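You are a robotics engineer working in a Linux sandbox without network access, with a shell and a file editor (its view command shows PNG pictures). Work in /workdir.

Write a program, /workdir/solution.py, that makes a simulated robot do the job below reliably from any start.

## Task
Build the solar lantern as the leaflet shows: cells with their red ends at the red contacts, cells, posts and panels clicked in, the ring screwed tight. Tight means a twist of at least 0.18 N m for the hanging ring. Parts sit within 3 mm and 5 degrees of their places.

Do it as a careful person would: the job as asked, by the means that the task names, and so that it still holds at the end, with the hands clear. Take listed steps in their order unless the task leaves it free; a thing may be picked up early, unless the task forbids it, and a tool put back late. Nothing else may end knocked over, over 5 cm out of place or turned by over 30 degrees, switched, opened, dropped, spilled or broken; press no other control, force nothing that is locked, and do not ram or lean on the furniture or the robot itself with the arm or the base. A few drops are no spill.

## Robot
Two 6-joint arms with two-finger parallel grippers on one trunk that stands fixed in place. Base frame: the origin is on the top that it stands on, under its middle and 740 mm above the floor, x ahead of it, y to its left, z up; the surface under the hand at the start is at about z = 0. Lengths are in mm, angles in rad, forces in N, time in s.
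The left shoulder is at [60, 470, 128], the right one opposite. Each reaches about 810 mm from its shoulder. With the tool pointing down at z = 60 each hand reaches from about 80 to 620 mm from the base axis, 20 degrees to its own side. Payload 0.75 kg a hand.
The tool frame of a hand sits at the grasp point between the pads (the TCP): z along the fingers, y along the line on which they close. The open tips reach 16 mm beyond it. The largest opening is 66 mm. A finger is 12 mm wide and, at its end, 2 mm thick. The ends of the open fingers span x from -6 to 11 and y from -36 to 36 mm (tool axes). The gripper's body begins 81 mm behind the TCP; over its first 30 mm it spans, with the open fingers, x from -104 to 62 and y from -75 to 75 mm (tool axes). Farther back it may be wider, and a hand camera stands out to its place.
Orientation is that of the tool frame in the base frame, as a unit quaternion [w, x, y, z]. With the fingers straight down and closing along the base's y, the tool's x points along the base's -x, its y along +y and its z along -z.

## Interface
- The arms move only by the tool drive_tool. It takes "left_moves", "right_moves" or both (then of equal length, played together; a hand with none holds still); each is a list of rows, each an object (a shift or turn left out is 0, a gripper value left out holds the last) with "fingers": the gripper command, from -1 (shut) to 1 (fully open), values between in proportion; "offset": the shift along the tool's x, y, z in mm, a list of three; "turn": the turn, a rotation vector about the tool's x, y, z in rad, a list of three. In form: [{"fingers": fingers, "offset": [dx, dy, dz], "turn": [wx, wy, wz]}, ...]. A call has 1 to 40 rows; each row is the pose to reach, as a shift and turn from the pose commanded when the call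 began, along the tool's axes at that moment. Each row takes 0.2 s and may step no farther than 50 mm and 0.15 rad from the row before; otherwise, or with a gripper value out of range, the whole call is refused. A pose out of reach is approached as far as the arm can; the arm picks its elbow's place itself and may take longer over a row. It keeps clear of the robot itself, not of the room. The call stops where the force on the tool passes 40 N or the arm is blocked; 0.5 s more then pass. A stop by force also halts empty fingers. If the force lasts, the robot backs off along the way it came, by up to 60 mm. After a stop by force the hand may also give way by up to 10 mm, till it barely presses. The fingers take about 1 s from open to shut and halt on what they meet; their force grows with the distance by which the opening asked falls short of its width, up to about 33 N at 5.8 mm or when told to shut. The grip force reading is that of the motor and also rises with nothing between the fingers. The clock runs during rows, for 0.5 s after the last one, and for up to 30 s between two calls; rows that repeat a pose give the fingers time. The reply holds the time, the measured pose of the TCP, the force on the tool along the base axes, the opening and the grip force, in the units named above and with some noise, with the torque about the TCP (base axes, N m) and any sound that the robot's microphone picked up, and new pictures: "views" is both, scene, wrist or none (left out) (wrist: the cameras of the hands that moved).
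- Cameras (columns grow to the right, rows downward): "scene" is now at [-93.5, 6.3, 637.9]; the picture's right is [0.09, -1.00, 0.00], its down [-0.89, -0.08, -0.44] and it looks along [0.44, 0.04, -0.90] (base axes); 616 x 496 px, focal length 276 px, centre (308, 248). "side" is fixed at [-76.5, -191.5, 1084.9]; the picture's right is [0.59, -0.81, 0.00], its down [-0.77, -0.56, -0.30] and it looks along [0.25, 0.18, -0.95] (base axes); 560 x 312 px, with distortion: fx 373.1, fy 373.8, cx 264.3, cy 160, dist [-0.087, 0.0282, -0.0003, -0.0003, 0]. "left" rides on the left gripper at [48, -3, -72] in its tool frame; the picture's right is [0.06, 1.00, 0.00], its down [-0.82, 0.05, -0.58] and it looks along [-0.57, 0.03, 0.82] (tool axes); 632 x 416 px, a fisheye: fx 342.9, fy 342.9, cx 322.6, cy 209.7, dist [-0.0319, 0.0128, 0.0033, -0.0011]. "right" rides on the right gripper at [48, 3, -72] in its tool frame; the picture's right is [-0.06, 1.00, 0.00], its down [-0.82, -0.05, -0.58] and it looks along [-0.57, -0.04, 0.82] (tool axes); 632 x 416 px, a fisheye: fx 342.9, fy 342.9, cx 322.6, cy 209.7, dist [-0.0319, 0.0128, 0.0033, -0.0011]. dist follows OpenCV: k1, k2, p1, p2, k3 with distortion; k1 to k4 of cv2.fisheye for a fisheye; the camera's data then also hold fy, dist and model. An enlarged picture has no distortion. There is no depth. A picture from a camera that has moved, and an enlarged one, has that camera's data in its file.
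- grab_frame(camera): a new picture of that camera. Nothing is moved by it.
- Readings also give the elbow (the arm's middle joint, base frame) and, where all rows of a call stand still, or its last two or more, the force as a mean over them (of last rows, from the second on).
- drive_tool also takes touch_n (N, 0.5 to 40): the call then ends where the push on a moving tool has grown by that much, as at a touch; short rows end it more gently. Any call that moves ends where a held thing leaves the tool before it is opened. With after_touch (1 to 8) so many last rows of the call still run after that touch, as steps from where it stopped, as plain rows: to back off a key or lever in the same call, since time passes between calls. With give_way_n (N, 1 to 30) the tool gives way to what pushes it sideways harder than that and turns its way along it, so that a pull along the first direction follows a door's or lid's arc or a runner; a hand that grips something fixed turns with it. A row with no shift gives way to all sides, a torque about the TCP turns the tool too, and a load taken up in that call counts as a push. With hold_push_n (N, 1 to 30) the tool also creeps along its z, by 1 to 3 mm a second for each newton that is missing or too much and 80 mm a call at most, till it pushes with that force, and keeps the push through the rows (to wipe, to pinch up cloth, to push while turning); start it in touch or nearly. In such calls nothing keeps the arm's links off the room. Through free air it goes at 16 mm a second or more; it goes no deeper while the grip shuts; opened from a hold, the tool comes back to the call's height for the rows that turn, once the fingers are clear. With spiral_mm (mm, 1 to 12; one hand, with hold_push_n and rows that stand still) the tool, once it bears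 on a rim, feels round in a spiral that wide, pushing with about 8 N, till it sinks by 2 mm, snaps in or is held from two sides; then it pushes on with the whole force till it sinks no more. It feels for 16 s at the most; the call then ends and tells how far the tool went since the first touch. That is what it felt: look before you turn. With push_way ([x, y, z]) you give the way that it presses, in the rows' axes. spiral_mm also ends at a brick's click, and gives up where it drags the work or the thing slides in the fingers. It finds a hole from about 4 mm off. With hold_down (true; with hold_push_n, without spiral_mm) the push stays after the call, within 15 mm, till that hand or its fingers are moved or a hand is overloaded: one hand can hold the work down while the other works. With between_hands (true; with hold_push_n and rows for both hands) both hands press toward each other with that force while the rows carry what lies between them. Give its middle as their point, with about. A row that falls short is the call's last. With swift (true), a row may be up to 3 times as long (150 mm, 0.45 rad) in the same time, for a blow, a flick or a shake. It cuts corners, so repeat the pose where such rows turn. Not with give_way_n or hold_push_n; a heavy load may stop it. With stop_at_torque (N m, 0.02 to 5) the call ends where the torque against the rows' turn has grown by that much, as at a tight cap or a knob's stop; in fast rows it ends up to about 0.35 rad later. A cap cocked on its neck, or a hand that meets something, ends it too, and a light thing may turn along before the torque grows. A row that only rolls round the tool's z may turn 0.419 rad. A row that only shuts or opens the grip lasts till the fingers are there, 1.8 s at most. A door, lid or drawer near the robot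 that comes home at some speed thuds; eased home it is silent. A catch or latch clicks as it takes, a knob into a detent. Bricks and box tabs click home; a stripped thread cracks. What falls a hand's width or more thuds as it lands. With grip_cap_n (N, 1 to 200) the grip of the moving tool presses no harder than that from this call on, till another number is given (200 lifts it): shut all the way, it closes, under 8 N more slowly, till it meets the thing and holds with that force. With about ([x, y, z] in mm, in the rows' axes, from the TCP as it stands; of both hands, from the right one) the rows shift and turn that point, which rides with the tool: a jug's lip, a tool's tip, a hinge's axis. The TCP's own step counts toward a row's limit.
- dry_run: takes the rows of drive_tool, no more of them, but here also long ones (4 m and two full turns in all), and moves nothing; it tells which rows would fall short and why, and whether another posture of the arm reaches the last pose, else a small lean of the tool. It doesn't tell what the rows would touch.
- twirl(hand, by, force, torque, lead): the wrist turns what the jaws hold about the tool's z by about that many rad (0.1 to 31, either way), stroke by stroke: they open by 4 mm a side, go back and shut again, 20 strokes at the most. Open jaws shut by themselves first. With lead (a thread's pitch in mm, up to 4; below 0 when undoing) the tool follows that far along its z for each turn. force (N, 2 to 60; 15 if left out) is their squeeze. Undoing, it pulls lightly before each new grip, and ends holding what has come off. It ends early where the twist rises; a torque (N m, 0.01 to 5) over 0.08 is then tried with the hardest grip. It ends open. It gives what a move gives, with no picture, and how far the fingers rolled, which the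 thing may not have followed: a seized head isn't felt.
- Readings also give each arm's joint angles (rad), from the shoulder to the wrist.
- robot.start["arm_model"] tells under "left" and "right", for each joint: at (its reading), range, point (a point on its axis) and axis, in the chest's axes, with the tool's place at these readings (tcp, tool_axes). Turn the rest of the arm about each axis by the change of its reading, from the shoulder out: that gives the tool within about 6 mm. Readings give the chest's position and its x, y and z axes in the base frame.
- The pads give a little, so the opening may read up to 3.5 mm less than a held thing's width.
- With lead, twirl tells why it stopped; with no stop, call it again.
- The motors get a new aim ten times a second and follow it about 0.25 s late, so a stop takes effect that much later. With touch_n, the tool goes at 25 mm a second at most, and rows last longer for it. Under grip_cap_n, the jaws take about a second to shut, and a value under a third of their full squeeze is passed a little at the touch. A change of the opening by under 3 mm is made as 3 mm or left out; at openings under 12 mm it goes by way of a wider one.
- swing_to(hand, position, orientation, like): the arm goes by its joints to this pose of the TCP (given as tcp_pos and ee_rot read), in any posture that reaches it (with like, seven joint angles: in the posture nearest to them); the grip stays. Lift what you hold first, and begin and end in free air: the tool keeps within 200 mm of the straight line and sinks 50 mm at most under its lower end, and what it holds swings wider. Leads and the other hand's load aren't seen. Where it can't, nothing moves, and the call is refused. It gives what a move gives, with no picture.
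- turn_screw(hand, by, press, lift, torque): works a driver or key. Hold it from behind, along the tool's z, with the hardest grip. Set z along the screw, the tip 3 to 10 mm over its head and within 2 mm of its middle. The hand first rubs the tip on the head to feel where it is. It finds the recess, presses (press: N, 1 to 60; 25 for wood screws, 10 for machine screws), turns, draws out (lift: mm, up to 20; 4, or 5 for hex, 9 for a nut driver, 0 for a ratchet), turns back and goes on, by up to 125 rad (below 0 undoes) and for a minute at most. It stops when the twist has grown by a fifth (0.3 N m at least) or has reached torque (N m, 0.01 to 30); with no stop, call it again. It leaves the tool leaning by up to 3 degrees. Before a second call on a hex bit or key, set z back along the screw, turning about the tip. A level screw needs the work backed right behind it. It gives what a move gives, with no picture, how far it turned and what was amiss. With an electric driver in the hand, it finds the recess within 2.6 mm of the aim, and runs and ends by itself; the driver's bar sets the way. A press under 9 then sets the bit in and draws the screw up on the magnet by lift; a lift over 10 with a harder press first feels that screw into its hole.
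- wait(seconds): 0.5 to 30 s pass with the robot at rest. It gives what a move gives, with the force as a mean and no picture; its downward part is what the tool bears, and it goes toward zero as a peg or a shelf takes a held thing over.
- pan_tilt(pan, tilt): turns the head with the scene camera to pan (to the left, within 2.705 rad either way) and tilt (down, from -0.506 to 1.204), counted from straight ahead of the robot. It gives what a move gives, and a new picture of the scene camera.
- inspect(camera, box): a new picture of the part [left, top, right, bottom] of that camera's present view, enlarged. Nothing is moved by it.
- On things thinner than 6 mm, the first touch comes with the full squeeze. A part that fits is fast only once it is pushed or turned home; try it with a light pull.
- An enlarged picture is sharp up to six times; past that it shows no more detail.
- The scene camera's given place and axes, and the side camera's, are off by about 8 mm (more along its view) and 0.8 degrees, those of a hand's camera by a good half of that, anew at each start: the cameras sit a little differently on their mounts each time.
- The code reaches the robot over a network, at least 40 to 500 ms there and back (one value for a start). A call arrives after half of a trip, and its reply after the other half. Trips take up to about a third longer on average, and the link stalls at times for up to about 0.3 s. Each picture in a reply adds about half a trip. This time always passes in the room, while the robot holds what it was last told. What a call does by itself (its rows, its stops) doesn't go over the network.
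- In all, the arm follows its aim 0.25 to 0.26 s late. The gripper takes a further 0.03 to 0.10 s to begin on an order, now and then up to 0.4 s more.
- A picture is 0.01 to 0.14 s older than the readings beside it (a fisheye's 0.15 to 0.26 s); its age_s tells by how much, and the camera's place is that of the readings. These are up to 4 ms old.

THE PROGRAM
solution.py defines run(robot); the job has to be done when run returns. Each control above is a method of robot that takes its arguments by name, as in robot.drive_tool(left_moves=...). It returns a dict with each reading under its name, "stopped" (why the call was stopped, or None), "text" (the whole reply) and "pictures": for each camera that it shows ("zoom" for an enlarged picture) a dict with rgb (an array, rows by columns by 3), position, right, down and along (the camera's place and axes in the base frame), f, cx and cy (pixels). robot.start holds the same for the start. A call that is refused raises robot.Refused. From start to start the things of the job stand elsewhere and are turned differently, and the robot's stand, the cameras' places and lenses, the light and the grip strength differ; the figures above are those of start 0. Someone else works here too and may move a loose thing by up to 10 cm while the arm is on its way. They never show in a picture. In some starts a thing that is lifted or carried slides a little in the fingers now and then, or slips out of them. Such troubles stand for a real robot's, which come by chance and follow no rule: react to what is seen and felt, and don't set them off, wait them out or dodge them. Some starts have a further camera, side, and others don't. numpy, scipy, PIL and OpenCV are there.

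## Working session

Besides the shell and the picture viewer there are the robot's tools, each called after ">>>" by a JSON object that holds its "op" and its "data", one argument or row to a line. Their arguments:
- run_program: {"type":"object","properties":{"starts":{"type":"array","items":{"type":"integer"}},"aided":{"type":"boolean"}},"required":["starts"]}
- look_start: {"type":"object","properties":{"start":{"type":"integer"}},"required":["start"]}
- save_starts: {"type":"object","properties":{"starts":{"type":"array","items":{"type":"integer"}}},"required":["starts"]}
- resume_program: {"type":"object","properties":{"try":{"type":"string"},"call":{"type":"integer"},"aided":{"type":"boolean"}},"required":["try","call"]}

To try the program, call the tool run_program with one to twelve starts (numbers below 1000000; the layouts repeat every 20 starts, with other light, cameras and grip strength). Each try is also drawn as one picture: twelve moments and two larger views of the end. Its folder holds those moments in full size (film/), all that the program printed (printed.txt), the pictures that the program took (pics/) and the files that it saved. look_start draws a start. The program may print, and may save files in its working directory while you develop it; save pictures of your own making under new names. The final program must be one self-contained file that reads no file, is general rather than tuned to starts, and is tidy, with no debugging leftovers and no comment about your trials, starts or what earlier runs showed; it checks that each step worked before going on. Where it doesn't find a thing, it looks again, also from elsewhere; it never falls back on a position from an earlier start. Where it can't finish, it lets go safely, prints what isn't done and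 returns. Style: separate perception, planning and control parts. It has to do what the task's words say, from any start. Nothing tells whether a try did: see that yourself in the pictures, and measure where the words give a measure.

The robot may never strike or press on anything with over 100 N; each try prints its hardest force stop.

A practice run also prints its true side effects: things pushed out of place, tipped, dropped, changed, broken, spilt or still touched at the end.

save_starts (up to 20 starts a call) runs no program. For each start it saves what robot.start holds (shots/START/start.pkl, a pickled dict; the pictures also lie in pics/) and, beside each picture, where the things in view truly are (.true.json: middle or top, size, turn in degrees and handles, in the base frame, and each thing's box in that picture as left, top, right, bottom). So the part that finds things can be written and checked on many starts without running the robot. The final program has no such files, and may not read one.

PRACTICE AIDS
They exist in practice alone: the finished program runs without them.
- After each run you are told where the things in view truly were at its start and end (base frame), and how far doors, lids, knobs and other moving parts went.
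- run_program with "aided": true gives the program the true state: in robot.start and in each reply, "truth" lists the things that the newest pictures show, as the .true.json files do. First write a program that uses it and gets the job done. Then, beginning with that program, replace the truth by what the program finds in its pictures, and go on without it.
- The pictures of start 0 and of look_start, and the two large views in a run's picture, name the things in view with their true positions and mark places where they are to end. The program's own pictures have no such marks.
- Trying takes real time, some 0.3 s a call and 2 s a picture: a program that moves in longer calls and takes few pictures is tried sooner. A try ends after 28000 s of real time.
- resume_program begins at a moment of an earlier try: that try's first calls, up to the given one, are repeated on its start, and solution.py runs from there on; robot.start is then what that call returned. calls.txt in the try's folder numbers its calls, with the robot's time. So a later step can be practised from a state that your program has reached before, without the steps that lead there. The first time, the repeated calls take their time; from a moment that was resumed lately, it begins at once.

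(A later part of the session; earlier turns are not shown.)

```bash
cd /workdir && cat z_dev.py x_job.py lg.sh build.py
```

```text
import pickle,io,os,time,base64,zlib,traceback,types
from PIL import Image
np.set_printoptions(precision=2,suppress=True,linewidth=220)
class DEV: quiet=0; calls=0; n=0; depth=0; link=None; truth=None; snaps=True; t0=time.time(); keep=False
def LOG(*a):
    t=DEV.link.reply.get('clock',0) if DEV.link else 0
    with open('log.txt','a') as f: print(f'[{DEV.calls} {t:.0f}s]'+' '*DEV.depth,*a,file=f)
def tw(t): return ' '.join(f'{x:.1f}' for x in t[:3])+' |'+' '.join(f'{x:.1f}' for x in np.degrees(t[3:6]))
def ps(p): return f'({p.p[0]:.1f},{p.p[1]:.1f},{p.p[2]:.1f} y{p.yaw:.1f} l{p.lean:.1f})'
def nm(b):
    if hasattr(b,'kind'): return b.kind.name
    for h in (DEV.link.hands if DEV.link else []):
        if b is h.tool: return h.side+'.tool'
        if b is h.camera: return h.side+'.cam'
        if b is h.pinch: return 'pinch'
        if b in h.fingers: return 'finger'
    return 'scene' if b.shape is None else 'body'
def SNAP(view,bodies,others,label=''):
    DEV.n+=1
    if not DEV.snaps: return DEV.n
    os.makedirs('o',exist_ok=True)
    im=np.clip(view.rgb,0,255).astype(np.uint8).copy()
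    for b in bodies:
        o=Outline(view,b,others,5)
        if not len(o): continue
        o.search(3); w=o.match(1.4)[1]
        for p,x in zip(o.pixels,w): cv2.circle(im,(int(p[0]*16),int(p[1]*16)),14,(0,0,255) if x>.5 else (255,0,255),-1,cv2.LINE_AA,4)
    cv2.putText(im,f'{DEV.n} c{DEV.calls} {label}',(4,18),0,.6,(255,128,0),2)
    Image.fromarray(im).save(f'o/{DEV.n:04d}.jpg',quality=88); return DEV.n
def report(fit,sights,what):
    ns=[SNAP(v,bs,fit.others,what) for v,bs in sights[-2:]]
    bodies=list(dict.fromkeys(b for _,bs in sights for b in bs))
    sup=', '.join(f'{nm(b)} {fit.support(b)[0]:.2f}/{fit.support(b)[1]:.0f}' for b in bodies)
    LOG(what,ns,sup,';','; '.join(f'{nm(n)} {tw(d)}' for n,d in zip(fit.nodes,fit.drift().reshape(-1,6))))
def hush(fn,after=None):
    def w(*a,**k):
        DEV.quiet+=1
        try: r=fn(*a,**k)
        finally: DEV.quiet-=1
        if after and not DEV.quiet: after(r,*a,**k)
        return r
    return w
Fit.refine=hush(Fit.refine,lambda r,s,sights,*a,**k:report(s,sights,'refine'))
Fit.acquire=hush(Fit.acquire,lambda r,s,v,bs,*a,**k:report(s,[(v,bs)],'acquire'))
find_parts=hush(find_parts,lambda r,vs,kinds,others,*a,**k:LOG('found',len(r),'of',len(kinds),[SNAP(v,r,others+r,'find') for v in vs],'; '.join(nm(p)+ps(p.pose) for p in r)))
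_call=Link.call
def call(self,name,**k):
    DEV.link=self; r=_call(self,name,**k); DEV.calls+=1
    if r.get('truth'): DEV.truth=r['truth']
    extra=[l for l in r['text'].split('\n') if l and not l.startswith(('left_','right_','chest','head','clock','taken')) and 'joints allow' not in l and 'cy of its own' not in l]
    if r.get('stopped') or extra: LOG('CALL',name,r.get('stopped'),extra)
    return r
Link.call=call
def fmt(x):
    if isinstance(x,Pose): return ps(x)
    if isinstance(x,Body): return nm(x)
    if isinstance(x,Hand): return x.side
    if isinstance(x,Kind): return x.name
    if isinstance(x,(float,np.floating)): return f'{x:.2f}'
    if isinstance(x,(list,tuple)): return '['+','.join(fmt(y) for y in x[:6])+']'
    if isinstance(x,(np.ndarray,int,str,bool,np.bool_)) or x is None: return str(x)
    return type(x).__name__
def trace(cls,name,after=None):
    fn=getattr(cls,name)
    def w(self,*a,**k):
        head=' '.join([name,*[fmt(x) for x in a if not isinstance(x,np.ndarray)]])
        if cls is not Arm: LOG('>',head)
        DEV.depth+=1
        try: r=fn(self,*a,**k)
        except Setback as e: LOG('!',name,e); raise
        finally: DEV.depth-=1
        x=after(self,r,*a,**k) if after else None
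        if r is not None or x: LOG('<',head if cls is Arm else name,'' if r is None else fmt(r),x or '')
        return r
    setattr(cls,name,w)
def _persist(o):
    if isinstance(o,type) and globals().get(o.__name__) is o and o.__module__==Pose.__module__: return ('g',o.__name__)
    if isinstance(o,Kind): return ('g',next(n for n,v in globals().items() if v is o))
    if isinstance(o,Shape):
        for n,v in globals().items():
            if isinstance(v,Kind) and v.shape is o: return ('s',n)
    if DEV.link and o is DEV.link.robot: return ('r',)
def SAVE(name,obj):
    with open(name,'wb') as f:
        p=pickle.Pickler(f); p.persistent_id=_persist; p.dump(obj)
def LOAD(data,robot=None):
    u=pickle.Unpickler(io.BytesIO(data)); u.persistent_load=lambda i: robot if i[0]=='r' else globals()[i[1]] if i[0]=='g' else globals()[i[1]].shape
    return u.load()
def _slim(self):
    d=dict(vars(self)); d.update(gradients={},halved=None,smooth=None,rgb=np.clip(self.rgb if DEV.keep else self.rgb[:4,:4],0,255).astype(np.uint8)); return d
def _fat(self,d):
    vars(self).update(d); self.rgb=self.rgb.astype(np.float32); self.smooth=cv2.GaussianBlur(self.rgb,(0,0),0.7)
View.__getstate__=_slim; View.__setstate__=_fat
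Link.__getstate__=lambda s: dict(vars(s),reply={k:v for k,v in s.reply.items() if k!='pictures'})
def TRUTH(parts):
    T=DEV.truth or []; T=T['things'] if isinstance(T,dict) else T; out=[]
    for p in parts:
        c=[x for x in T if p.kind.name.split()[-1].lower() in x['name'].lower()]
        if c:
            x=min(c,key=lambda x:np.linalg.norm(p.centre-x['centre'])); out.append(f"{nm(p)} {p.centre-x['centre']} y{wrap(p.pose.yaw-x['yaw'],p.kind.period or 1):.1f}")
    LOG('truth:','; '.join(out))
def _st(s):
    h=s.hand; r=s.link.reply; x=f"F{np.array(r[h.side+'_force'])} w{h.width:.1f}"
    return x+(f' load{ps(DEV.bench.base.pose.inv()@h.load.pose)}' if h.load and DEV.bench.base and DEV.bench.base is not h.load and abs(h.load.pose.p[1])<140 else '')
def _miss(s,goal): return 'miss '+str(s.hand.tool.pose.p-goal.p)+str(np.degrees(rotvec(s.hand.tool.pose.R@goal.R.T)))+' '+_st(s)
trace(Arm,'travel',lambda s,r,room,goal:_miss(s,goal))
trace(Arm,'slide',lambda s,r,goal,*a,**k:_miss(s,goal))
trace(Arm,'trim',lambda s,r,goal,point:f'point miss {s.hand.tool.pose(point)-goal(point)} '+_st(s))
for n in('press','relax','dip','roll'): trace(Arm,n,lambda s,r,*a,**k:_st(s))
for n in list(vars(Builder)):
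    if not n.startswith('_') and n not in ('build','rise','tight','clicks_due','draw_out','stand_lantern','over','height'): trace(Builder,n)
for n in ('locate','check_grip','find_lantern','survey','search'): trace(Bench,n)
_solve=Calibration.solve
def solve(s):
    r=_solve(s); DEV.cal=r; return r
Calibration.solve=solve
confirm=hush(confirm,lambda r,v,p,*a,**k:LOG('confirm',nm(p),f'{r:.2f}'))
_track=Bench.track; _acq=Fit.acquire; _ref=Fit.refine
def acq(s,*a,**k):
    r=_acq(s,*a,**k); DEV.sups.append(r.support()); return r
def ref(s,*a,**k):
    r=_ref(s,*a,**k)
    if not DEV.sups: DEV.sups.append(r.support())
    return r
DEV.sups=[]; Fit.acquire=acq; Fit.refine=ref
def track(s,view,bodies,frame,*a,**k):
    before=frame.local; DEV.sups=[]; DEV.quiet+=1
    try: r=_track(s,view,bodies,frame,*a,**k)
    finally: DEV.quiet-=1
    LOG('track',nm(bodies[0]),[SNAP(view,bodies,s.everything(),'track')],' '.join(f'{c[0]:.2f}/{c[1]:.0f}' for c in DEV.sups),'WIDE' if r!=DEV.sups[0][0] else '',tw(before.twist_to(frame.local)))
    return r
Bench.track=track
_nudge=Arm.nudge
def nudge(s,step):
    q0,a0=s.hand.q,s.aim; _nudge(s,step)
    with open('nudges.txt','a') as f: print(DEV.calls,s.hand.side[0],'want',(step*1e3).round(1),'got',((s.hand.q-q0)*1e3).round(1),'aim-q0',((s.aim-q0)*1e3).round(1),'neutral-q',((s.neutral()-s.hand.q)*1e3).round(1),file=f)
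Arm.nudge=nudge
def TT(*names):
    T=DEV.truth or []; T=T['things'] if isinstance(T,dict) else T; B=[x for x in T if 'base' in x['name']]
    if not B: return
    B=flat(*B[0]['centre'][:2],0,B[0]['yaw']); f=lambda x:B.inv()(x['centre'])[:2]
    LOG('TRUE base',ps(B),'; '.join(f"{x['name']} {f(x).round(0)} z{x['foot_top_z'][0]} y{wrap(x['yaw']-B.yaw):.0f} t{x['tilt']}" for x in T if names[0] in x['name'] and np.abs(f(x)).max()<60))
STATE=None; STOP=18
class Stop(Exception): pass
_install,_recover,_prepare=Builder.install,Builder.recover,Bench.prepare
def install(job,kind,seat):
    if not job.setbacks: SAVE(f'state{job.done}.pkl',(job,DEV.calls))
    if job.done>=STOP: raise Stop
    LOG('=== STEP',job.done,'call',DEV.calls,'real',round(time.time()-DEV.t0),'setbacks',job.setbacks)
    _install(job,kind,seat); LOG('clicks',job.bench.link.clicks); TT(kind.name.split()[-1].lower())
def recover(job):
    SAVE(f'state{job.done}r{job.setbacks}.pkl',(job,DEV.calls)); LOG(f'=== STEP {job.done}r{job.setbacks} call',DEV.calls); _recover(job)
def prepare(b,n):
    try: _prepare(b,n)
    finally: LOG('cal',getattr(DEV,'cal',None))
    TRUTH(b.parts)
Builder.install,Builder.recover,Bench.prepare=install,recover,prepare
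def run(robot):
    if STATE: job,DEV.calls=LOAD(zlib.decompress(base64.b85decode(STATE)),robot); DEV.bench=job.bench; DEV.link=job.bench.link
    else: DEV.bench=Bench(robot); job=Builder(DEV.bench)
    try:
        job.build(); job.finish(); job.bench.scene.view(corners_of(job.bench.lantern())); TT('')
    except Stop: pass
    except Exception: LOG(traceback.format_exc()); print(traceback.format_exc()[-400:])
    print('done',job.done,'unheard',job.unheard); LOG('end call',DEV.calls,'real',round(time.time()-DEV.t0))
#!/bin/bash
# lg.sh RUN FROM [TO]
sed -n "/=== STEP $2 /,/=== STEP ${3:-99} /p" /workdir/runs/$1*/log.txt | sed 's/; scene.*//; s/  */ /g; s/ [0-9]*s\]/]/; s/\[ /[/g; s/ Room//; s/refine/R/' | grep -v "${4:-XXXX}" | cut -c1-${W:-200}
import glob,sys,base64,zlib,re,pickletools
src=''.join(open(f).read() for f in sorted(glob.glob('/workdir/src/[a-y]_*.py')))
for extra in sys.argv[1:]:
    if '=' in extra: src+='\n'+extra+'\n'
    elif ':' in extra:
        run,step=extra.split(':'); d=glob.glob(f'/workdir/runs/{run}*')[0]
        src+='\nSTATE='+repr(base64.b85encode(zlib.compress(open(f'{d}/state{step}.pkl','rb').read())))+'\n'
        print(d,[l for l in open(d+'/log.txt') if f'=== STEP {step} ' in l or 'end call' in l])
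    else: src+='\n\n'+open('/workdir/'+extra).read()
open('/workdir/solution.py','w').write(src)
compile(src,'solution.py','exec'); print(len(src.splitlines()),'lines')
```

>>> {"op": "run_program", "data": {
  "starts": [21,27,28,29],
  "aided": true
}}

```text
start 21: the program ran to its end; ended at 1676 s after 1178 calls; force stops 0; side effects: none; picture: runs/030_start21/film.png
truly, at the start (base frame, mm): lantern base middle [227.0, -4.0, 80.0], turned -77.0 degrees; lantern deck middle [105.0, -210.0, 22.0], turned -90.0 degrees; led column middle [255.0, -330.0, 36.0], turned -90.0 degrees; mirror cone middle [195.0, -330.0, 15.0], turned -90.0 degrees; wide frosted pane middle [201.0, 335.0, 50.0], turned -88.0 degrees; narrow frosted pane middle [205.0, 225.0, 50.0], turned -88.0 degrees; wide frosted pane middle [261.0, 337.0, 50.0], turned -88.0 degrees; narrow frosted pane middle [265.0, 227.0, 50.0], turned -88.0 degrees; lantern roof middle [230.0, -210.0, 20.0], turned -90.0 degrees; red seal middle [130.0, -330.0, 12.0], turned -90.0 degrees; lantern cell middle [39.0, 328.0, 20.0], turned -88.0 degrees; lantern cell middle [44.0, 218.0, 20.0], turned -88.0 degrees; corner post middle [118.0, 351.0, 55.0], turned -88.0 degrees; corner post middle [120.0, 301.0, 55.0], turned -88.0 degrees; corner post middle [122.0, 251.0, 55.0], turned -88.0 degrees; corner post middle [124.0, 202.0, 55.0], turned -88.0 degrees
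truly, at the end (base frame, mm): lantern base middle [199.0, 22.0, 80.0], turned -77.0 degrees; lantern deck middle [201.0, 22.0, 38.0], turned 103.0 degrees; led column middle [200.0, 22.0, 80.0], turned -167.0 degrees; mirror cone middle [200.0, 23.0, 115.0], turned 163.0 degrees; wide frosted pane middle [133.0, -95.0, 6.0], turned -73.0 degrees; narrow frosted pane middle [205.0, 225.0, 50.0], turned -88.0 degrees; wide frosted pane middle [261.0, 337.0, 50.0], turned -88.0 degrees; narrow frosted pane middle [265.0, 227.0, 50.0], turned -88.0 degrees; lantern roof middle [230.0, -210.0, 20.0], turned -90.0 degrees; red seal middle [130.0, -330.0, 12.0], turned -90.0 degrees; lantern cell middle [180.0, 18.0, 16.0], turned -77.0 degrees; lantern cell middle [221.0, 27.0, 16.0], turned -77.0 degrees; corner post middle [155.0, 59.0, 78.0], turned -77.0 degrees; corner post middle [225.0, 75.0, 78.0], turned -78.0 degrees; corner post middle [176.0, -31.0, 78.0], turned -77.0 degrees; corner post middle [246.0, -14.0, 78.0], turned -77.0 degrees
Step 10: the wide pane doesn't enter.
Step 10: the wide pane doesn't enter.
Step 10: the wide pane doesn't enter.
Step 10: the wide pane doesn't enter.
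Step 10: the wide pane doesn't enter.
Step 10: the wide pane doesn't enter.
Step 10: the wide pane doesn't enter.
Step 10: the wide pane doesn't enter.
done 9 unheard 0

start 27: the program ran to its end; ended at 1201 s after 772 calls; force stops 0; side effects: none; picture: runs/030_start27/film.png
truly, at the start (base frame, mm): lantern base middle [212.0, -13.0, 80.0], turned -73.0 degrees; lantern deck middle [105.0, -210.0, 22.0], turned -90.0 degrees; led column middle [255.0, -330.0, 36.0], turned -90.0 degrees; mirror cone middle [195.0, -330.0, 15.0], turned -90.0 degrees; wide frosted pane middle [206.0, 340.0, 50.0], turned -88.0 degrees; narrow frosted pane middle [211.0, 230.0, 50.0], turned -88.0 degrees; wide frosted pane middle [266.0, 343.0, 50.0], turned -88.0 degrees; narrow frosted pane middle [270.0, 233.0, 50.0], turned -88.0 degrees; lantern roof middle [230.0, -210.0, 20.0], turned -90.0 degrees; red seal middle [130.0, -330.0, 12.0], turned -90.0 degrees; lantern cell middle [45.0, 333.0, 20.0], turned -88.0 degrees; lantern cell middle [49.0, 223.0, 20.0], turned -88.0 degrees; corner post middle [124.0, 357.0, 55.0], turned -88.0 degrees; corner post middle [126.0, 307.0, 55.0], turned -88.0 degrees; corner post middle [128.0, 257.0, 55.0], turned -88.0 degrees; corner post middle [130.0, 207.0, 55.0], turned -88.0 degrees
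truly, at the end (base frame, mm): lantern base middle [208.0, 23.0, 80.0], turned -73.0 degrees; lantern deck middle [209.0, 24.0, 38.0], turned 107.0 degrees; led column middle [209.0, 24.0, 80.0], turned 151.0 degrees; mirror cone middle [209.0, 24.0, 115.0], turned 79.0 degrees; wide frosted pane middle [206.0, 340.0, 50.0], turned -88.0 degrees; narrow frosted pane middle [211.0, 230.0, 50.0], turned -88.0 degrees; wide frosted pane middle [266.0, 343.0, 50.0], turned -88.0 degrees; narrow frosted pane middle [271.0, 233.0, 50.0], turned -88.0 degrees; lantern roof middle [230.0, -210.0, 20.0], turned -90.0 degrees; red seal middle [130.0, -330.0, 12.0], turned -90.0 degrees; lantern cell middle [189.0, 17.0, 16.0], turned -73.0 degrees; lantern cell middle [229.0, 29.0, 15.0], turned -74.0 degrees; corner post middle [161.0, 58.0, 78.0], turned -74.0 degrees; corner post middle [230.0, 78.0, 78.0], turned -73.0 degrees; corner post middle [187.0, -30.0, 78.0], turned -73.0 degrees; corner post middle [256.0, -10.0, 78.0], turned -74.0 degrees
Step 3: there is no free route.
Step 3: there is no free route.
Step 10: the grip missed the wide pane.
Step 10: the grip missed the wide pane.
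Step 10: the grip missed the wide pane.
Step 10: the grip missed the wide pane.
Step 10: the grip missed the wide pane.
Step 10: the grip missed the wide pane.
Step 10: the grip missed the wide pane.
Step 10: the grip missed the wide pane.
done 9 unheard 0

start 28: the program ran to its end; ended at 1002 s after 666 calls; force stops 0; side effects: none; picture: runs/030_start28/film.png
truly, at the start (base frame, mm): lantern base middle [219.0, 30.0, 80.0], turned -106.0 degrees; lantern deck middle [105.0, -210.0, 22.0], turned -90.0 degrees; led column middle [255.0, -330.0, 36.0], turned -90.0 degrees; mirror cone middle [195.0, -330.0, 15.0], turned -90.0 degrees; wide frosted pane middle [225.0, 343.0, 50.0], turned -89.0 degrees; narrow frosted pane middle [227.0, 233.0, 50.0], turned -89.0 degrees; wide frosted pane middle [285.0, 344.0, 50.0], turned -89.0 degrees; narrow frosted pane middle [287.0, 234.0, 50.0], turned -89.0 degrees; lantern roof middle [230.0, -210.0, 20.0], turned -90.0 degrees; red seal middle [130.0, -330.0, 12.0], turned -90.0 degrees; lantern cell middle [63.0, 339.0, 20.0], turned -89.0 degrees; lantern cell middle [66.0, 229.0, 20.0], turned -89.0 degrees; corner post middle [143.0, 361.0, 55.0], turned -89.0 degrees; corner post middle [144.0, 311.0, 55.0], turned -89.0 degrees; corner post middle [145.0, 261.0, 55.0], turned -89.0 degrees; corner post middle [146.0, 211.0, 55.0], turned -89.0 degrees
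truly, at the end (base frame, mm): lantern base middle [203.0, 28.0, 80.0], turned -107.0 degrees; lantern deck middle [204.0, 28.0, 38.0], turned 74.0 degrees; led column middle [204.0, 28.0, 80.0], turned 74.0 degrees; mirror cone middle [204.0, 28.0, 115.0], turned 77.0 degrees; wide frosted pane middle [239.0, 19.0, 82.0], turned -106.0 degrees; narrow frosted pane middle [227.0, 233.0, 50.0], turned -89.0 degrees; wide frosted pane middle [132.0, -108.0, 7.0], turned 94.0 degrees; narrow frosted pane middle [287.0, 234.0, 50.0], turned -89.0 degrees; lantern roof middle [174.0, -224.0, 20.0], turned -88.0 degrees; red seal middle [130.0, -330.0, 12.0], turned -90.0 degrees; lantern cell middle [184.0, 34.0, 15.0], turned -107.0 degrees; lantern cell middle [225.0, 22.0, 15.0], turned -107.0 degrees; corner post middle [183.0, 82.0, 78.0], turned -105.0 degrees; corner post middle [251.0, 63.0, 78.0], turned -16.0 degrees; corner post middle [157.0, -6.0, 78.0], turned -106.0 degrees; corner post middle [226.0, -26.0, 78.0], turned -106.0 degrees
Step 11: the wide pane can't be fitted as it is held.
Step 11: the wide pane can't be fitted as it is held.
Step 11: the wide pane can't be fitted as it is held.
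Step 11: the wide pane can't be fitted as it is held.
Step 11: the wide pane can't be fitted as it is held.
Step 11: the wide pane can't be fitted as it is held.
Step 11: the wide pane can't be fitted as it is held.
Step 11: the wide pane can't be fitted as it is held.
done 10 unheard 0

start 29: the program ran to its end; ended at 1967 s after 1360 calls; force stops 0; side effects: none; picture: runs/030_start29/film.png
truly, at the start (base frame, mm): lantern base middle [212.0, -13.0, 80.0], turned -76.0 degrees; lantern deck middle [105.0, -210.0, 22.0], turned -90.0 degrees; led column middle [255.0, -330.0, 36.0], turned -90.0 degrees; mirror cone middle [195.0, -330.0, 15.0], turned -90.0 degrees; wide frosted pane middle [211.0, 338.0, 50.0], turned -86.0 degrees; narrow frosted pane middle [219.0, 228.0, 50.0], turned -86.0 degrees; wide frosted pane middle [271.0, 342.0, 50.0], turned -86.0 degrees; narrow frosted pane middle [279.0, 233.0, 50.0], turned -86.0 degrees; lantern roof middle [230.0, -210.0, 20.0], turned -90.0 degrees; red seal middle [130.0, -330.0, 12.0], turned -90.0 degrees; lantern cell middle [50.0, 327.0, 20.0], turned -86.0 degrees; lantern cell middle [58.0, 217.0, 20.0], turned -86.0 degrees; corner post middle [129.0, 352.0, 55.0], turned -86.0 degrees; corner post middle [132.0, 302.0, 55.0], turned -86.0 degrees; corner post middle [136.0, 252.0, 55.0], turned -86.0 degrees; corner post middle [139.0, 203.0, 55.0], turned -86.0 degrees
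truly, at the end (base frame, mm): lantern base middle [207.0, 16.0, 80.0], turned -77.0 degrees; lantern deck middle [208.0, 16.0, 38.0], turned 103.0 degrees; led column middle [208.0, 16.0, 80.0], turned 103.0 degrees; mirror cone middle [208.0, 16.0, 115.0], turned 76.0 degrees; wide frosted pane middle [244.0, 24.0, 81.0], turned -76.0 degrees; narrow frosted pane middle [219.0, -29.0, 81.0], turned -167.0 degrees; wide frosted pane middle [174.0, 7.0, 81.0], turned -76.0 degrees; narrow frosted pane middle [198.0, 60.0, 81.0], turned 13.0 degrees; lantern roof middle [208.0, 16.0, 130.0], turned -77.0 degrees; red seal middle [207.0, 16.0, 146.0], turned 134.0 degrees; lantern cell middle [188.0, 11.0, 16.0], turned -76.0 degrees; lantern cell middle [228.0, 21.0, 15.0], turned -77.0 degrees; corner post middle [163.0, 52.0, 78.0], turned -77.0 degrees; corner post middle [233.0, 69.0, 78.0], turned -76.0 degrees; corner post middle [184.0, -38.0, 78.0], turned -75.0 degrees; corner post middle [254.0, -21.0, 78.0], turned -76.0 degrees
Step 3: the deck is not where it was seen.
Step 10: the grip missed the wide pane.
Step 11: the grip missed the wide pane.
Step 11: the wide pane doesn't enter.
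done 18 unheard 0
```

```bash
cd /workdir && W=220 ./lg.sh 030_start21 9 9r2 | head -120
```

```text
[509] === STEP 9 call 509 real 574 setbacks 0
[509] > install wide pane (0.0,36.0,39.0 y0.0 l0.0)
[509] > fetch wide pane (0.0,36.0,39.0 y0.0 l0.0)
[509] > take wide pane Grasp
[509] > grasp wide pane Grasp
[510] < travel (206.8,360.6,138.7 y93.4 l167.7) miss [0. -0.83 1.41][-0.26 -0.01 0.45] F[2.5 -3.7 2.3] w37.1
[511] > locate left wide pane
[513] track wide pane [157] 0.97/341 -4.8 5.9 0.9 |2.7 1.9 -1.4
[513] < locate 7.67 
[515] < slide (207.2,353.9,114.3 y92.7 l165.7) miss [-0.5 0.69 -0.22][0.06 0.25 -0.06] F[0.5 -0.7 2.3] w14.4
[516] < slide (206.8,349.0,94.9 y92.7 l165.7) miss [0.34 0.41 0.52][-0. 0.08 -0.03] F[1.5 0.7 3.4] w14.4
[518] < slide (206.9,348.9,120.7 y92.8 l165.6) miss [-0.33 0.69 -0.54][0.23 0.06 -0.05] F[0.5 1.2 -4.4] w2.0
[518] > check_grip left
[520] track wide pane [158] 0.72/211 0.73/218 0.73/215 0.9 -0.4 -3.8 |-0.2 -3.1 0.4
[520] < fetch left 
[520] > insert left (0.0,36.0,39.0 y0.0 l0.0)
[521] < travel (238.4,44.3,218.4 y104.6 l168.1) miss [0.62 -0.75 0.64][-0.31 -0.11 0.12] F[5. -7.6 2.3] w2.0 load(1.3,36.7,134.7 y-179.9 l0.3)
[521] > check_grip left
[523] track wide pane [159] 0.68/202 0.78/222 0.78/221 WIDE 2.0 -0.1 -0.9 |-0.0 5.5 -0.8
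[526] R [160, 161] deck 0.80/259, post 0.96/190, post 0.91/117, post 0.94/182, post 0.86/227, wide pane 0.55/190 ; base -1.2 0.3 0.6 |0.1 0.2 -0.0
[526] > enter left (0.0,36.0,39.0 y180.0 l0.0)
[527] < slide (238.6,43.7,211.8 y103.3 l164.0) miss [-0.44 -1.45 -0.28][-0.06 0.1 0.06] F[4.2 -9.8 3.1] w2.0 load(1.0,35.2,126.7 y-179.9 l0.1)
[528] < slide (238.6,43.7,211.8 y103.3 l164.0) miss [-0.76 0.14 -0.19][0. 0.1 0.06] F[3.5 -10.3 1.4] w2.0 load(-0.7,35.3,126.8 y-179.9 l0.1)
[531] R [162, 163] deck 0.86/242, post 0.96/185, post 0.92/119, post 0.92/185, post 0.86/186, wide pane 0.29/43 ; base -0.3 0.0 0.3 |0.0 0.3 0.0
[541] < trim (238.7,43.9,208.5 y103.3 l164.0) 1.28 point miss [0.26 0.5 3.39] F[-0.4 1.2 -1.6] w2.0 load(-0.8,36.4,127.4 y-180.0 l0.3)
[544] R [164, 165] deck 0.86/239, post 0.96/183, post 0.90/119, post 0.93/180, post 0.84/236, wide pane 0.30/43 ; base 0.2 0.2 0.5 |0.1 0.2 -0.0
[554] < trim (238.8,43.8,208.7 y103.3 l164.0) 0.91 point miss [0.53 0.92 3.81] F[0.1 1.3 -1. ] w2.0 load(-1.1,36.9,127.8 y179.9 l0.4)
[557] R [166, 167] deck 0.85/222, post 0.94/185, post 0.91/119, post 0.94/187, post 0.85/241, wide pane 0.33/48 ; base -0.1 -0.1 0.4 |0.1 0.2 0.0
[567] < trim (238.7,43.8,208.7 y103.3 l164.0) 2.10 point miss [-0.32 -0.93 4.65] F[1. -3.5 0.7] w2.0 load(0.5,35.6,128.7 y179.9 l0.4)
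[568] < dip 9.65 F[-3.6 7.1 4.3] w2.0 load(1.8,34.8,125.5 y-180.0 l0.2)
[569] < press 3 F[3.2 -3.5 10.1] w2.0 load(0.9,35.2,124.6 y179.9 l0.0)
[570] < dip -3.45 F[1.4 -3.7 -2. ] w2.0 load(-0.1,34.5,127.3 y179.9 l0.1)
[570] < enter False 
[570] > enter left (0.0,36.0,39.0 y180.0 l0.0)
[571] < slide (238.7,43.8,211.7 y103.3 l164.0) miss [1.01 0.09 -0.66][0.31 0.11 0.13] F[-4.5 8.1 -3.7] w2.0 load(-0.7,37.1,126.3 y-179.9 l0.3)
[574] R [168, 169] deck 0.85/227, post 0.95/182, post 0.88/112, post 0.94/184, post 0.84/238, wide pane 0.33/48 ; base 0.4 -0.1 0.2 |0.0 0.3 -0.1
[577] < trim (238.9,43.4,208.4 y103.3 l164.0) 1.18 point miss [-0.1 0.24 3.02] F[0.6 -3.1 0.6] w2.0 load(-0.7,36.0,127.0 y-179.9 l0.3)
[580] R [170, 171] deck 0.86/235, post 0.97/185, post 0.91/124, post 0.95/184, post 0.84/232, wide pane 0.29/41 ; base -0.0 0.1 0.0 |0.1 0.3 -0.0
[581] < trim (238.8,43.4,208.2 y103.2 l164.0) 0.13 point miss [-0.09 0.21 3.29] F[-1. 0.9 -1.4] w2.0 load(-0.6,36.1,127.3 y-179.7 l0.4)
[582] < dip 8.29 F[-2.6 6.6 4.4] w2.0 load(1.5,36.3,125.2 y-179.7 l0.5)
[583] < press 3 F[-2.9 4.2 4.6] w2.0 load(0.2,36.0,124.5 y-179.7 l0.7)
[584] < dip -3.52 F[2.1 -5.4 -0.1] w2.0 load(0.0,36.0,127.9 y-179.8 l0.5)
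[584] < enter False 
[584] > enter left (0.0,36.0,39.0 y180.0 l0.0)
[587] R [172, 173] deck 0.86/234, post 0.96/186, post 0.91/122, post 0.92/177, post 0.85/237, wide pane 0.29/43 ; base 0.1 -0.1 -0.3 |0.1 0.3 -0.1
[597] < trim (239.6,43.1,207.9 y103.1 l164.0) 2.41 point miss [0.77 -1.84 4.8 ] F[2.3 -4.7 0.6] w2.0 load(1.7,37.2,128.8 y-179.8 l0.3)
[600] R [174, 175] deck 0.86/218, post 0.95/189, post 0.91/118, post 0.93/181, post 0.85/254, wide pane 0.35/51 ; base 0.1 0.2 0.2 |0.0 0.2 0.0
[610] < trim (239.9,43.1,208.4 y103.1 l164.0) 1.45 point miss [-0.41 -0.7 4.27] F[-0.2 1.5 -1.4] w2.0 load(0.4,36.3,128.3 y-180.0 l0.1)
[613] R [176, 177] deck 0.86/228, post 0.96/185, post 0.90/119, post 0.92/180, post 0.87/255, wide pane 0.31/45 ; base 0.2 -0.2 -0.2 |0.1 0.3 -0.0
[623] < trim (239.7,42.9,208.0 y103.1 l164.0) 1.56 point miss [-0.03 1.01 5.25] F[-2.7 7.4 -4.6] w2.0 load(-1.2,37.1,129.2 y-180.0 l0.3)
[624] < dip 10.25 F[-1.3 4.6 3.3] w2.0 load(0.1,37.2,124.9 y-180.0 l0.6)
[625] < press 3 F[0.2 -0.7 6.1] w2.0 load(-0.8,36.7,124.5 y-180.0 l0.7)
[626] < dip -3.46 F[1.9 -3. -2.1] w2.0 load(-1.2,37.1,126.2 y-180.0 l0.5)
[626] < enter False 
[626] ! insert the wide pane doesn't enter
[626] ! install the wide pane doesn't enter
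[626] === STEP 9r1 call 626
[626] > recover
[626] > withdraw right
[626] > find_lantern
[627] track deck [178] 0.88/754 0.88/752 0.87/740 -0.4 0.2 0.6 |-0.0 0.0 -0.0
[627] === STEP 9 call 627 real 659 setbacks 1
[627] > install wide pane (0.0,36.0,39.0 y0.0 l0.0)
[627] > insert left (0.0,36.0,39.0 y0.0 l0.0)
[628] < slide (239.9,43.1,220.3 y103.1 l164.6) miss [-0.25 -0.02 -0.29][-0.05 0.1 -0.09] F[-2.1 5. -4.8] w2.0 load(-0.9,36.5,135.3 y180.0 l0.5)
[629] < travel (239.1,43.2,218.6 y103.1 l164.1) miss [-0.34 0.11 -0.66][0.12 0.02 -0.11] F[5.3 -8.6 3.3] w2.0 load(-0.9,35.8,133.3 y179.9 l0.1)
[629] > check_grip left
[631] track wide pane [179] 0.77/237 0.77/238 0.78/239 0.3 -0.2 -0.4 |-0.2 -1.1 0.5
[634] R [180, 181] deck 0.87/238, post 0.96/192, post 0.93/117, post 0.92/175, post 0.89/241, wide pane 0.58/193 ; base -0.1 -0.0 0.3 |0.0 0.2 -0.0
[634] > enter left (0.0,36.0,39.0 y-180.0 l0.0)
[635] < slide (239.2,43.3,211.1 y103.4 l166.4) miss [-0.14 1.45 -0.81][0.32 -0.12 0.19] F[-4. 8.1 -3.9] w2.0 load(-2.2,36.6,126.1 y-179.8 l0.3)
[636] < slide (239.2,43.3,211.1 y103.4 l166.4) miss [0.33 -1.24 -0.53][-0.3 -0.04 -0.11] F[-1.2 1.7 -1. ] w2.0 load(1.3,36.0,126.5 y179.9 l0.3)
[637] < slide (239.2,43.3,211.1 y103.4 l166.4) miss [-0.31 0.45 0.24][0.05 0.05 0.08] F[0.8 -0.4 -3.7] w2.0 load(-1.0,35.8,127.2 y-179.9 l0.1)
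[640] R [182, 183] deck 0.82/269, post 0.97/184, post 0.91/121, post 0.91/176, post 0.83/207, wide pane 0.26/37 ; base 0.4 -0.2 0.1 |0.1 0.3 0.0
[644] < trim (238.2,42.8,207.9 y103.4 l166.5) 0.68 point miss [0.04 0.41 3.6 ] F[3.1 -7. 2.9] w2.0 load(-1.0,35.5,127.6 y-179.8 l0.3)
[647] R [184, 185] deck 0.83/276, post 0.95/178, post 0.89/113, post 0.94/182, post 0.85/160, wide pane 0.26/37 ; base 0.0 0.3 0.4 |0.0 0.3 0.0
[655] < trim (238.6,42.9,208.2 y103.4 l166.5) 0.61 point miss [-0.41 0.33 3.78] F[-1.6 1.8 -2. ] w2.0 load(-1.0,35.0,127.8 y-179.8 l0.2)
[658] R [186, 187] deck 0.83/276, post 0.94/177, post 0.87/109, post 0.95/186, post 0.85/155, wide pane 0.27/39 ; base 0.2 -0.0 0.4 |0.0 0.3 -0.0
[666] < trim (238.6,42.7,208.1 y103.4 l166.5) 1.16 point miss [-0.44 -0.05 5.18] F[-0.2 1.8 -1.4] w2.0 load(-0.7,34.8,129.2 y-179.8 l0.3)
[667] < dip 10.18 F[-3.1 8.4 4. ] w2.0 load(1.1,35.2,125.7 y-179.9 l0.2)
[668] < press 3 F[1.4 -4.7 10.3] w2.0 load(0.9,35.2,125.4 y-179.9 l0.3)
[669] < dip -2.63 F[1.3 -3.4 -2.2] w2.0 load(0.1,35.2,127.6 y-179.8 l0.3)
[669] < enter False 
[669] > enter left (0.0,36.0,39.0 y-180.0 l0.0)
[672] R [188, 189] deck 0.84/271, post 0.92/178, post 0.89/113, post 0.95/187, post 0.79/173, wide pane 0.25/36 ; base -0.3 -0.1 -0.1 |0.0 0.3 -0.1
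[681] < trim (239.3,43.8,207.7 y103.3 l166.5) 1.90 point miss [-0.17 0.18 4.25] F[1.6 -3.5 0.4] w2.0 load(-1.4,36.1,128.2 y-179.7 l0.2)
[684] R [190, 191] deck 0.83/268, post 0.96/181, post 0.90/116, post 0.93/182, post 0.81/196, wide pane 0.25/35 ; base 0.7 0.3 0.4 |0.0 0.3 0.0
[694] < trim (239.7,43.2,208.2 y103.3 l166.5) 0.71 point miss [-0.2 0.39 4.09] F[-0.9 2.6 -1.3] w2.0 load(-1.6,36.1,128.1 y-179.8 l0.3)
[697] R [192, 193] deck 0.81/259, post 0.96/190, post 0.90/118, post 0.93/187, post 0.85/213, wide pane 0.28/39 ; base -0.7 -0.4 0.1 |0.1 0.3 -0.0
[707] < trim (239.1,43.7,207.9 y103.3 l166.5) 0.49 point miss [-0.05 -0.47 4.47] F[1.5 -2.3 0.6] w2.0 load(-0.7,36.1,128.5 y-179.9 l0.3)
[708] < dip 9.47 F[-2.1 7.3 3.9] w2.0 load(-1.1,35.7,125.6 y-179.8 l0.2)
[709] < press 3 F[1.8 -2.5 7.4] w2.0 load(-2.1,35.2,125.2 y-179.7 l0.5)
[710] < dip -2.78 F[1.3 -4.2 -1.3] w2.0 load(-4.6,35.4,128.1 y-179.8 l0.5)
[710] < enter False 
[710] > enter left (0.0,36.0,39.0 y-180.0 l0.0)
[711] < slide (239.1,42.9,210.9 y103.3 l166.5) miss [0.18 0.39 0.3 ][0.03 -0.15 -0.21] F[-2.9 8.5 -4.3] w2.0 load(-0.7,36.5,127.3 y179.8 l0.2)
[714] R [194, 195] deck 0.83/266, post 0.92/117, post 0.88/120, post 0.86/120, post 0.84/208, wide pane 0.27/39 ; base 0.3 0.3 0.2 |0.1 0.2 -0.1
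[724] < trim (239.4,41.9,208.0 y103.2 l166.4) 0.71 point miss [-0.38 1.57 3.68] F[0.4 -0.4 -0.5] w2.0 load(-1.2,35.9,127.7 y179.8 l0.1)
[727] R [196, 197] deck 0.83/269, post 0.90/115, post 0.89/118, post 0.93/128, post 0.82/196, wide pane 0.29/41 ; base 0.2 -0.2 0.2 |0.1 0.2 0.0
[729] < trim (239.3,41.6,208.0 y103.2 l166.4) 1.78 point miss [-0.36 0.15 4.52] F[-0.3 0.4 -1.4] w2.0 load(0.2,35.6,128.5 y179.8 l0.3)
[732] R [198, 199] deck 0.83/270, post 0.91/116, post 0.88/115, post 0.93/128, post 0.81/162, wide pane 0.24/35 ; base 0.1 0.3 0.3 |0.0 0.2 0.0
[735] < trim (239.7,41.6,208.1 y103.2 l166.4) 1.04 point miss [0.33 0.14 4.35] F[3. -4.9 2.4] w2.0 load(0.4,36.2,128.4 y179.8 l0.4)
[736] < dip 9.35 F[-4.1 8.9 4.3] w2.0 load(1.5,35.5,124.7 y179.9 l0.1)
[737] < press 3 F[-1.1 2.5 6. ] w2.0 load(0.5,35.8,124.6 y179.9 l0.3)
[738] < dip -3.38 F[2.2 -5. -1.1] w2.0 load(0.2,36.3,127.5 y179.8 l0.3)
[738] < enter False 
[738] ! insert the wide pane doesn't enter
[738] ! install the wide pane doesn't enter
[738] === STEP 9r2 call 738
[739] === STEP 9 call 739 real 739 setbacks 2
[739] > install wide pane (0.0,36.0,39.0 y0.0 l0.0)
[739] > insert left (0.0,36.0,39.0 y0.0 l0.0)
[740] < slide (239.7,41.9,221.6 y102.9 l166.4) miss [-0.04 -0.3 0.62][-0.21 -0.09 -0.07] F[-0.8 3.3 -2.9] w2.0 load(0.9,36.4,137.8 y179.8 l0.5)
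[741] < travel (239.6,42.5,218.5 y103.2 l166.5) miss [-0.71 0.98 -0.52][0.39 0.19 -0.15] F[3.8 -8.2 1.6] w2.0 load(-2.2,35.4,133.4 y179.9 l0.4)
[741] > check_grip left
[743] track wide pane [201] 0.76/230 0.76/230 0.77/237 0.5 -0.1 -0.4 |-0.1 0.3 0.1
[746] R [202, 203] deck 0.82/273, post 0.88/118, post 0.95/117, post 0.90/122, post 0.91/174, wide pane 0.52/180 ; base 0.4 0.0 0.7 |0.0 0.2 -0.0
[746] > enter left (0.0,36.0,39.0 y-180.0 l0.0)
[747] < slide (239.5,42.3,211.4 y103.0 l168.0) miss [-0.47 -0.95 -0.46][-0.01 0.06 -0.04] F[-3.7 9.3 -4. ] w2.0 load(0.4,35.2,126.5 y180.0 l0.1)
[750] R [204, 205] deck 0.82/269, post 0.92/119, post 0.91/118, post 0.89/128, post 0.84/144, wide pane 0.26/37 ; base -0.2 -0.1 0.6 |0.0 0.2 0.0
```

```bash
cd /workdir && W=220 ./lg.sh 030_start27 9 9r2 | head -50;  W=220 ./lg.sh 030_start28 10 10r2 | head -60
```

```text
[594] === STEP 9 call 594 real 636 setbacks 0
[594] > install wide pane (0.0,36.0,39.0 y0.0 l0.0)
[594] > fetch wide pane (0.0,36.0,39.0 y0.0 l0.0)
[594] > take wide pane Grasp
[594] > grasp wide pane Grasp
[595] < travel (204.7,366.8,138.4 y92.5 l166.8) miss [1.61 -0.18 -0.04][0.01 -0.2 0.22] F[3.5 -3.1 2.2] w37.2
[596] > locate left wide pane
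[598] track wide pane [171] 0.76/245 0.96/390 WIDE 23.0 6.6 35.9 |2.9 -3.1 -1.1
[598] < locate 43.12 
[599] < travel (203.1,381.4,175.8 y92.2 l170.0) miss [0.25 1.5 0.28][0.21 -0.25 0.01] F[-0.6 0.4 -3.9] w66.1
[600] > locate left wide pane
[602] track wide pane [172] 0.84/218 0.92/341 0.92/342 WIDE -8.3 -0.2 9.2 |0.3 0.4 0.0
[602] < locate 12.42 
[603] < travel (204.3,373.3,184.1 y92.3 l169.6) miss [-0.12 -0.72 0.25][0.11 -0.27 0.07] F[-4.4 1.5 -4.6] w66.1
[604] > locate left wide pane
[606] track wide pane [173] 0.93/343 0.92/231 0.93/346 1.0 -0.1 0.1 |0.2 0.0 0.1
[606] < locate 1.03 
[608] < slide (204.2,369.8,159.7 y92.3 l169.5) miss [-0.12 -1.74 1.13][-0.1 -0.22 -0.36] F[1.2 1.2 3.1] w14.8
[609] < slide (203.9,366.2,140.0 y92.3 l169.5) miss [0.22 -1.46 -0.3 ][-0.23 0.12 0.14] F[1.5 1. 2.5] w14.8
[610] < slide (203.9,366.2,140.0 y92.3 l169.5) miss [0.84 -0.05 -0.71][0.15 0.01 0.04] F[2.5 -0.4 1.1] w14.8
[611] ! grasp the grip missed the wide pane
[611] ! take the grip missed the wide pane
[611] ! fetch the grip missed the wide pane
[611] ! install the grip missed the wide pane
[611] === STEP 9r1 call 611
[611] > recover
[611] > withdraw left
[613] < slide (204.8,372.3,168.7 y92.0 l170.1) miss [0.17 0.56 -1.35][0.25 0.24 -0.15] F[-1. 0.4 -5.1] w6.1
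[614] < travel (340.0,422.9,240.0 y170.5 l180.0) miss [-0.52 -0.07 1.13][0.16 0.05 -0.4 ] F[-5.8 0.6 -3.8] w6.1
[614] > withdraw right
[614] > find_lantern
[615] track deck [174] 0.94/853 -1.1 1.5 0.0 |0.2 -0.0 0.1
[615] > survey
[618] confirm roof 0.72
[618] confirm solar panel 0.94
[618] confirm narrow pane 0.92
[618] confirm solar panel 0.90
[618] confirm narrow pane 0.92
[618] confirm wide pane 0.14
[618] confirm wide pane 0.88
[618] confirm seal 0.83
[618] confirm ring 0.77
[618] found 1 of 1 [175, 176, 177] wide pane(210.5,345.6,7.9 y-87.1 l2.7)
[618] === STEP 9 call 618 real 655 setbacks 1
[618] > install wide pane (0.0,36.0,39.0 y0.0 l0.0)
[618] > fetch wide pane (0.0,36.0,39.0 y0.0 l0.0)
[618] > take wide pane Grasp
[618] > grasp wide pane Grasp
[619] < travel (204.9,366.9,138.3 y92.4 l166.8) miss [-0.32 0.68 -0.59][-0.14 -0.06 -0.01] F[3.5 -2.4 3.2] w6.1
[620] > locate left wide pane
[636] === STEP 10 call 636 real 645 setbacks 0
[636] > install wide pane (0.0,-36.0,39.0 y0.0 l0.0)
[636] > fetch wide pane (0.0,-36.0,39.0 y0.0 l0.0)
[636] > take wide pane Grasp
[636] > grasp wide pane Grasp
[637] < travel (282.6,354.4,137.7 y91.6 l176.7) miss [-0.62 -0.22 -1.29][0.04 0.07 -0.02] F[4.5 -4.5 1.3] w27.8
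[638] > locate left wide pane
[640] track wide pane [178] 0.58/182 0.57/203 0.55/173 -2.1 -2.4 1.1 |-1.9 -0.7 1.4
[640] < locate 3.44 
[642] < slide (282.7,351.3,113.8 y93.1 l174.6) miss [0.03 -0.27 0.2 ][-0.06 0.16 -0.36] F[1. 1.3 3.3] w14.4
[643] < slide (284.5,352.0,93.9 y93.1 l174.6) miss [0.34 0.72 0.23][0.11 0.06 0.31] F[1.3 -1.9 1.8] w14.4
[645] < slide (284.1,353.1,118.8 y93.4 l174.7) miss [-0.01 -0.72 -0.72][0.32 0.05 -0.58] F[0.1 -0.7 -5. ] w1.8
[645] > check_grip left
[647] track wide pane [179] 0.59/169 0.79/277 0.80/277 WIDE 8.5 0.7 -21.2 |0.6 -25.6 0.1
[647] < fetch left 
[647] > insert left (0.0,-36.0,39.0 y0.0 l0.0)
[647] ! insert the wide pane can't be fitted as it is held
[647] ! install the wide pane can't be fitted as it is held
[647] === STEP 10r1 call 647
[647] > recover
[647] > withdraw right
[647] > find_lantern
[648] track deck [180] 0.86/713 0.86/714 0.86/726 -0.9 0.5 -0.9 |0.4 -0.0 -0.2
[648] === STEP 10 call 648 real 656 setbacks 1
[648] > install wide pane (0.0,-36.0,39.0 y0.0 l0.0)
[648] > insert left (0.0,-36.0,39.0 y0.0 l0.0)
[648] ! insert the wide pane can't be fitted as it is held
[648] ! install the wide pane can't be fitted as it is held
[648] === STEP 10r2 call 648
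[649] === STEP 10 call 649 real 660 setbacks 2
[649] > install wide pane (0.0,-36.0,39.0 y0.0 l0.0)
[649] > insert left (0.0,-36.0,39.0 y0.0 l0.0)
[649] ! insert the wide pane can't be fitted as it is held
[649] ! install the wide pane can't be fitted as it is held
[649] === STEP 10r3 call 649
[649] > recover
[649] > withdraw right
[649] > find_lantern
[650] track deck [182] 0.86/730 0.86/725 0.86/727 -0.0 0.1 -0.1 |0.0 -0.0 -0.0
[650] === STEP 10 call 650 real 664 setbacks 3
[650] > install wide pane (0.0,-36.0,39.0 y0.0 l0.0)
[650] > insert left (0.0,-36.0,39.0 y0.0 l0.0)
[650] ! insert the wide pane can't be fitted as it is held
[650] ! install the wide pane can't be fitted as it is held
[650] === STEP 10r4 call 650
[650] > recover
[650] > withdraw right
[650] > find_lantern
[651] track deck [183] 0.85/726 0.86/726 0.85/725 -0.0 0.0 -0.1 |0.0 0.0 0.0
[651] === STEP 10 call 651 real 667 setbacks 4
[651] > install wide pane (0.0,-36.0,39.0 y0.0 l0.0)
[651] > insert left (0.0,-36.0,39.0 y0.0 l0.0)
[651] ! insert the wide pane can't be fitted as it is held
[651] ! install the wide pane can't be fitted as it is held
[651] === STEP 10r5 call 651
[651] > recover
[651] > withdraw right
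[651] > find_lantern
[652] track deck [184] 0.85/727 0.85/724 0.86/731 0.0 0.1 -0.1 |-0.0 -0.0 0.0
[652] === STEP 10 call 652 real 671 setbacks 5
```

```bash
cd /workdir && cat ov.py; python3 ov.py 030_start21 157-162 c3 s0.7 && cp v/a.png v/a1.png; python3 ov.py 030_start27 171-173 c3 s0.7 && cp v/a.png v/a2.png;  python3 ov.py 030_start28 178-179 c2 s1 && cp v/a.png v/a3.png
```

```text
import sys,numpy as np,cv2
from PIL import Image
run=sys.argv[1]; ns=[]; cols=3; scale=1
for a in sys.argv[2:]:
    if a.startswith('c'): cols=int(a[1:])
    elif a.startswith('s'): scale=float(a[1:])
    elif '-' in a: x,y=map(int,a.split('-')); ns+=list(range(x,y+1))
    else: ns.append(int(a))
import glob
d=glob.glob(f'/workdir/runs/{run}*')[0] if not run.startswith('/') else run
ims=[np.array(Image.open(f'{d}/o/{n:04d}.jpg')) for n in ns]
if scale!=1: ims=[cv2.resize(i,None,fx=scale,fy=scale,interpolation=cv2.INTER_AREA) for i in ims]
h=max(i.shape[0] for i in ims);w=max(i.shape[1] for i in ims)
W=np.zeros((h*((len(ims)+cols-1)//cols),w*min(cols,len(ims)),3),np.uint8)
for k,i in enumerate(ims): W[h*(k//cols):h*(k//cols)+i.shape[0],w*(k%cols):w*(k%cols)+i.shape[1]]=i
Image.fromarray(W).save('/workdir/v/a.png')
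```

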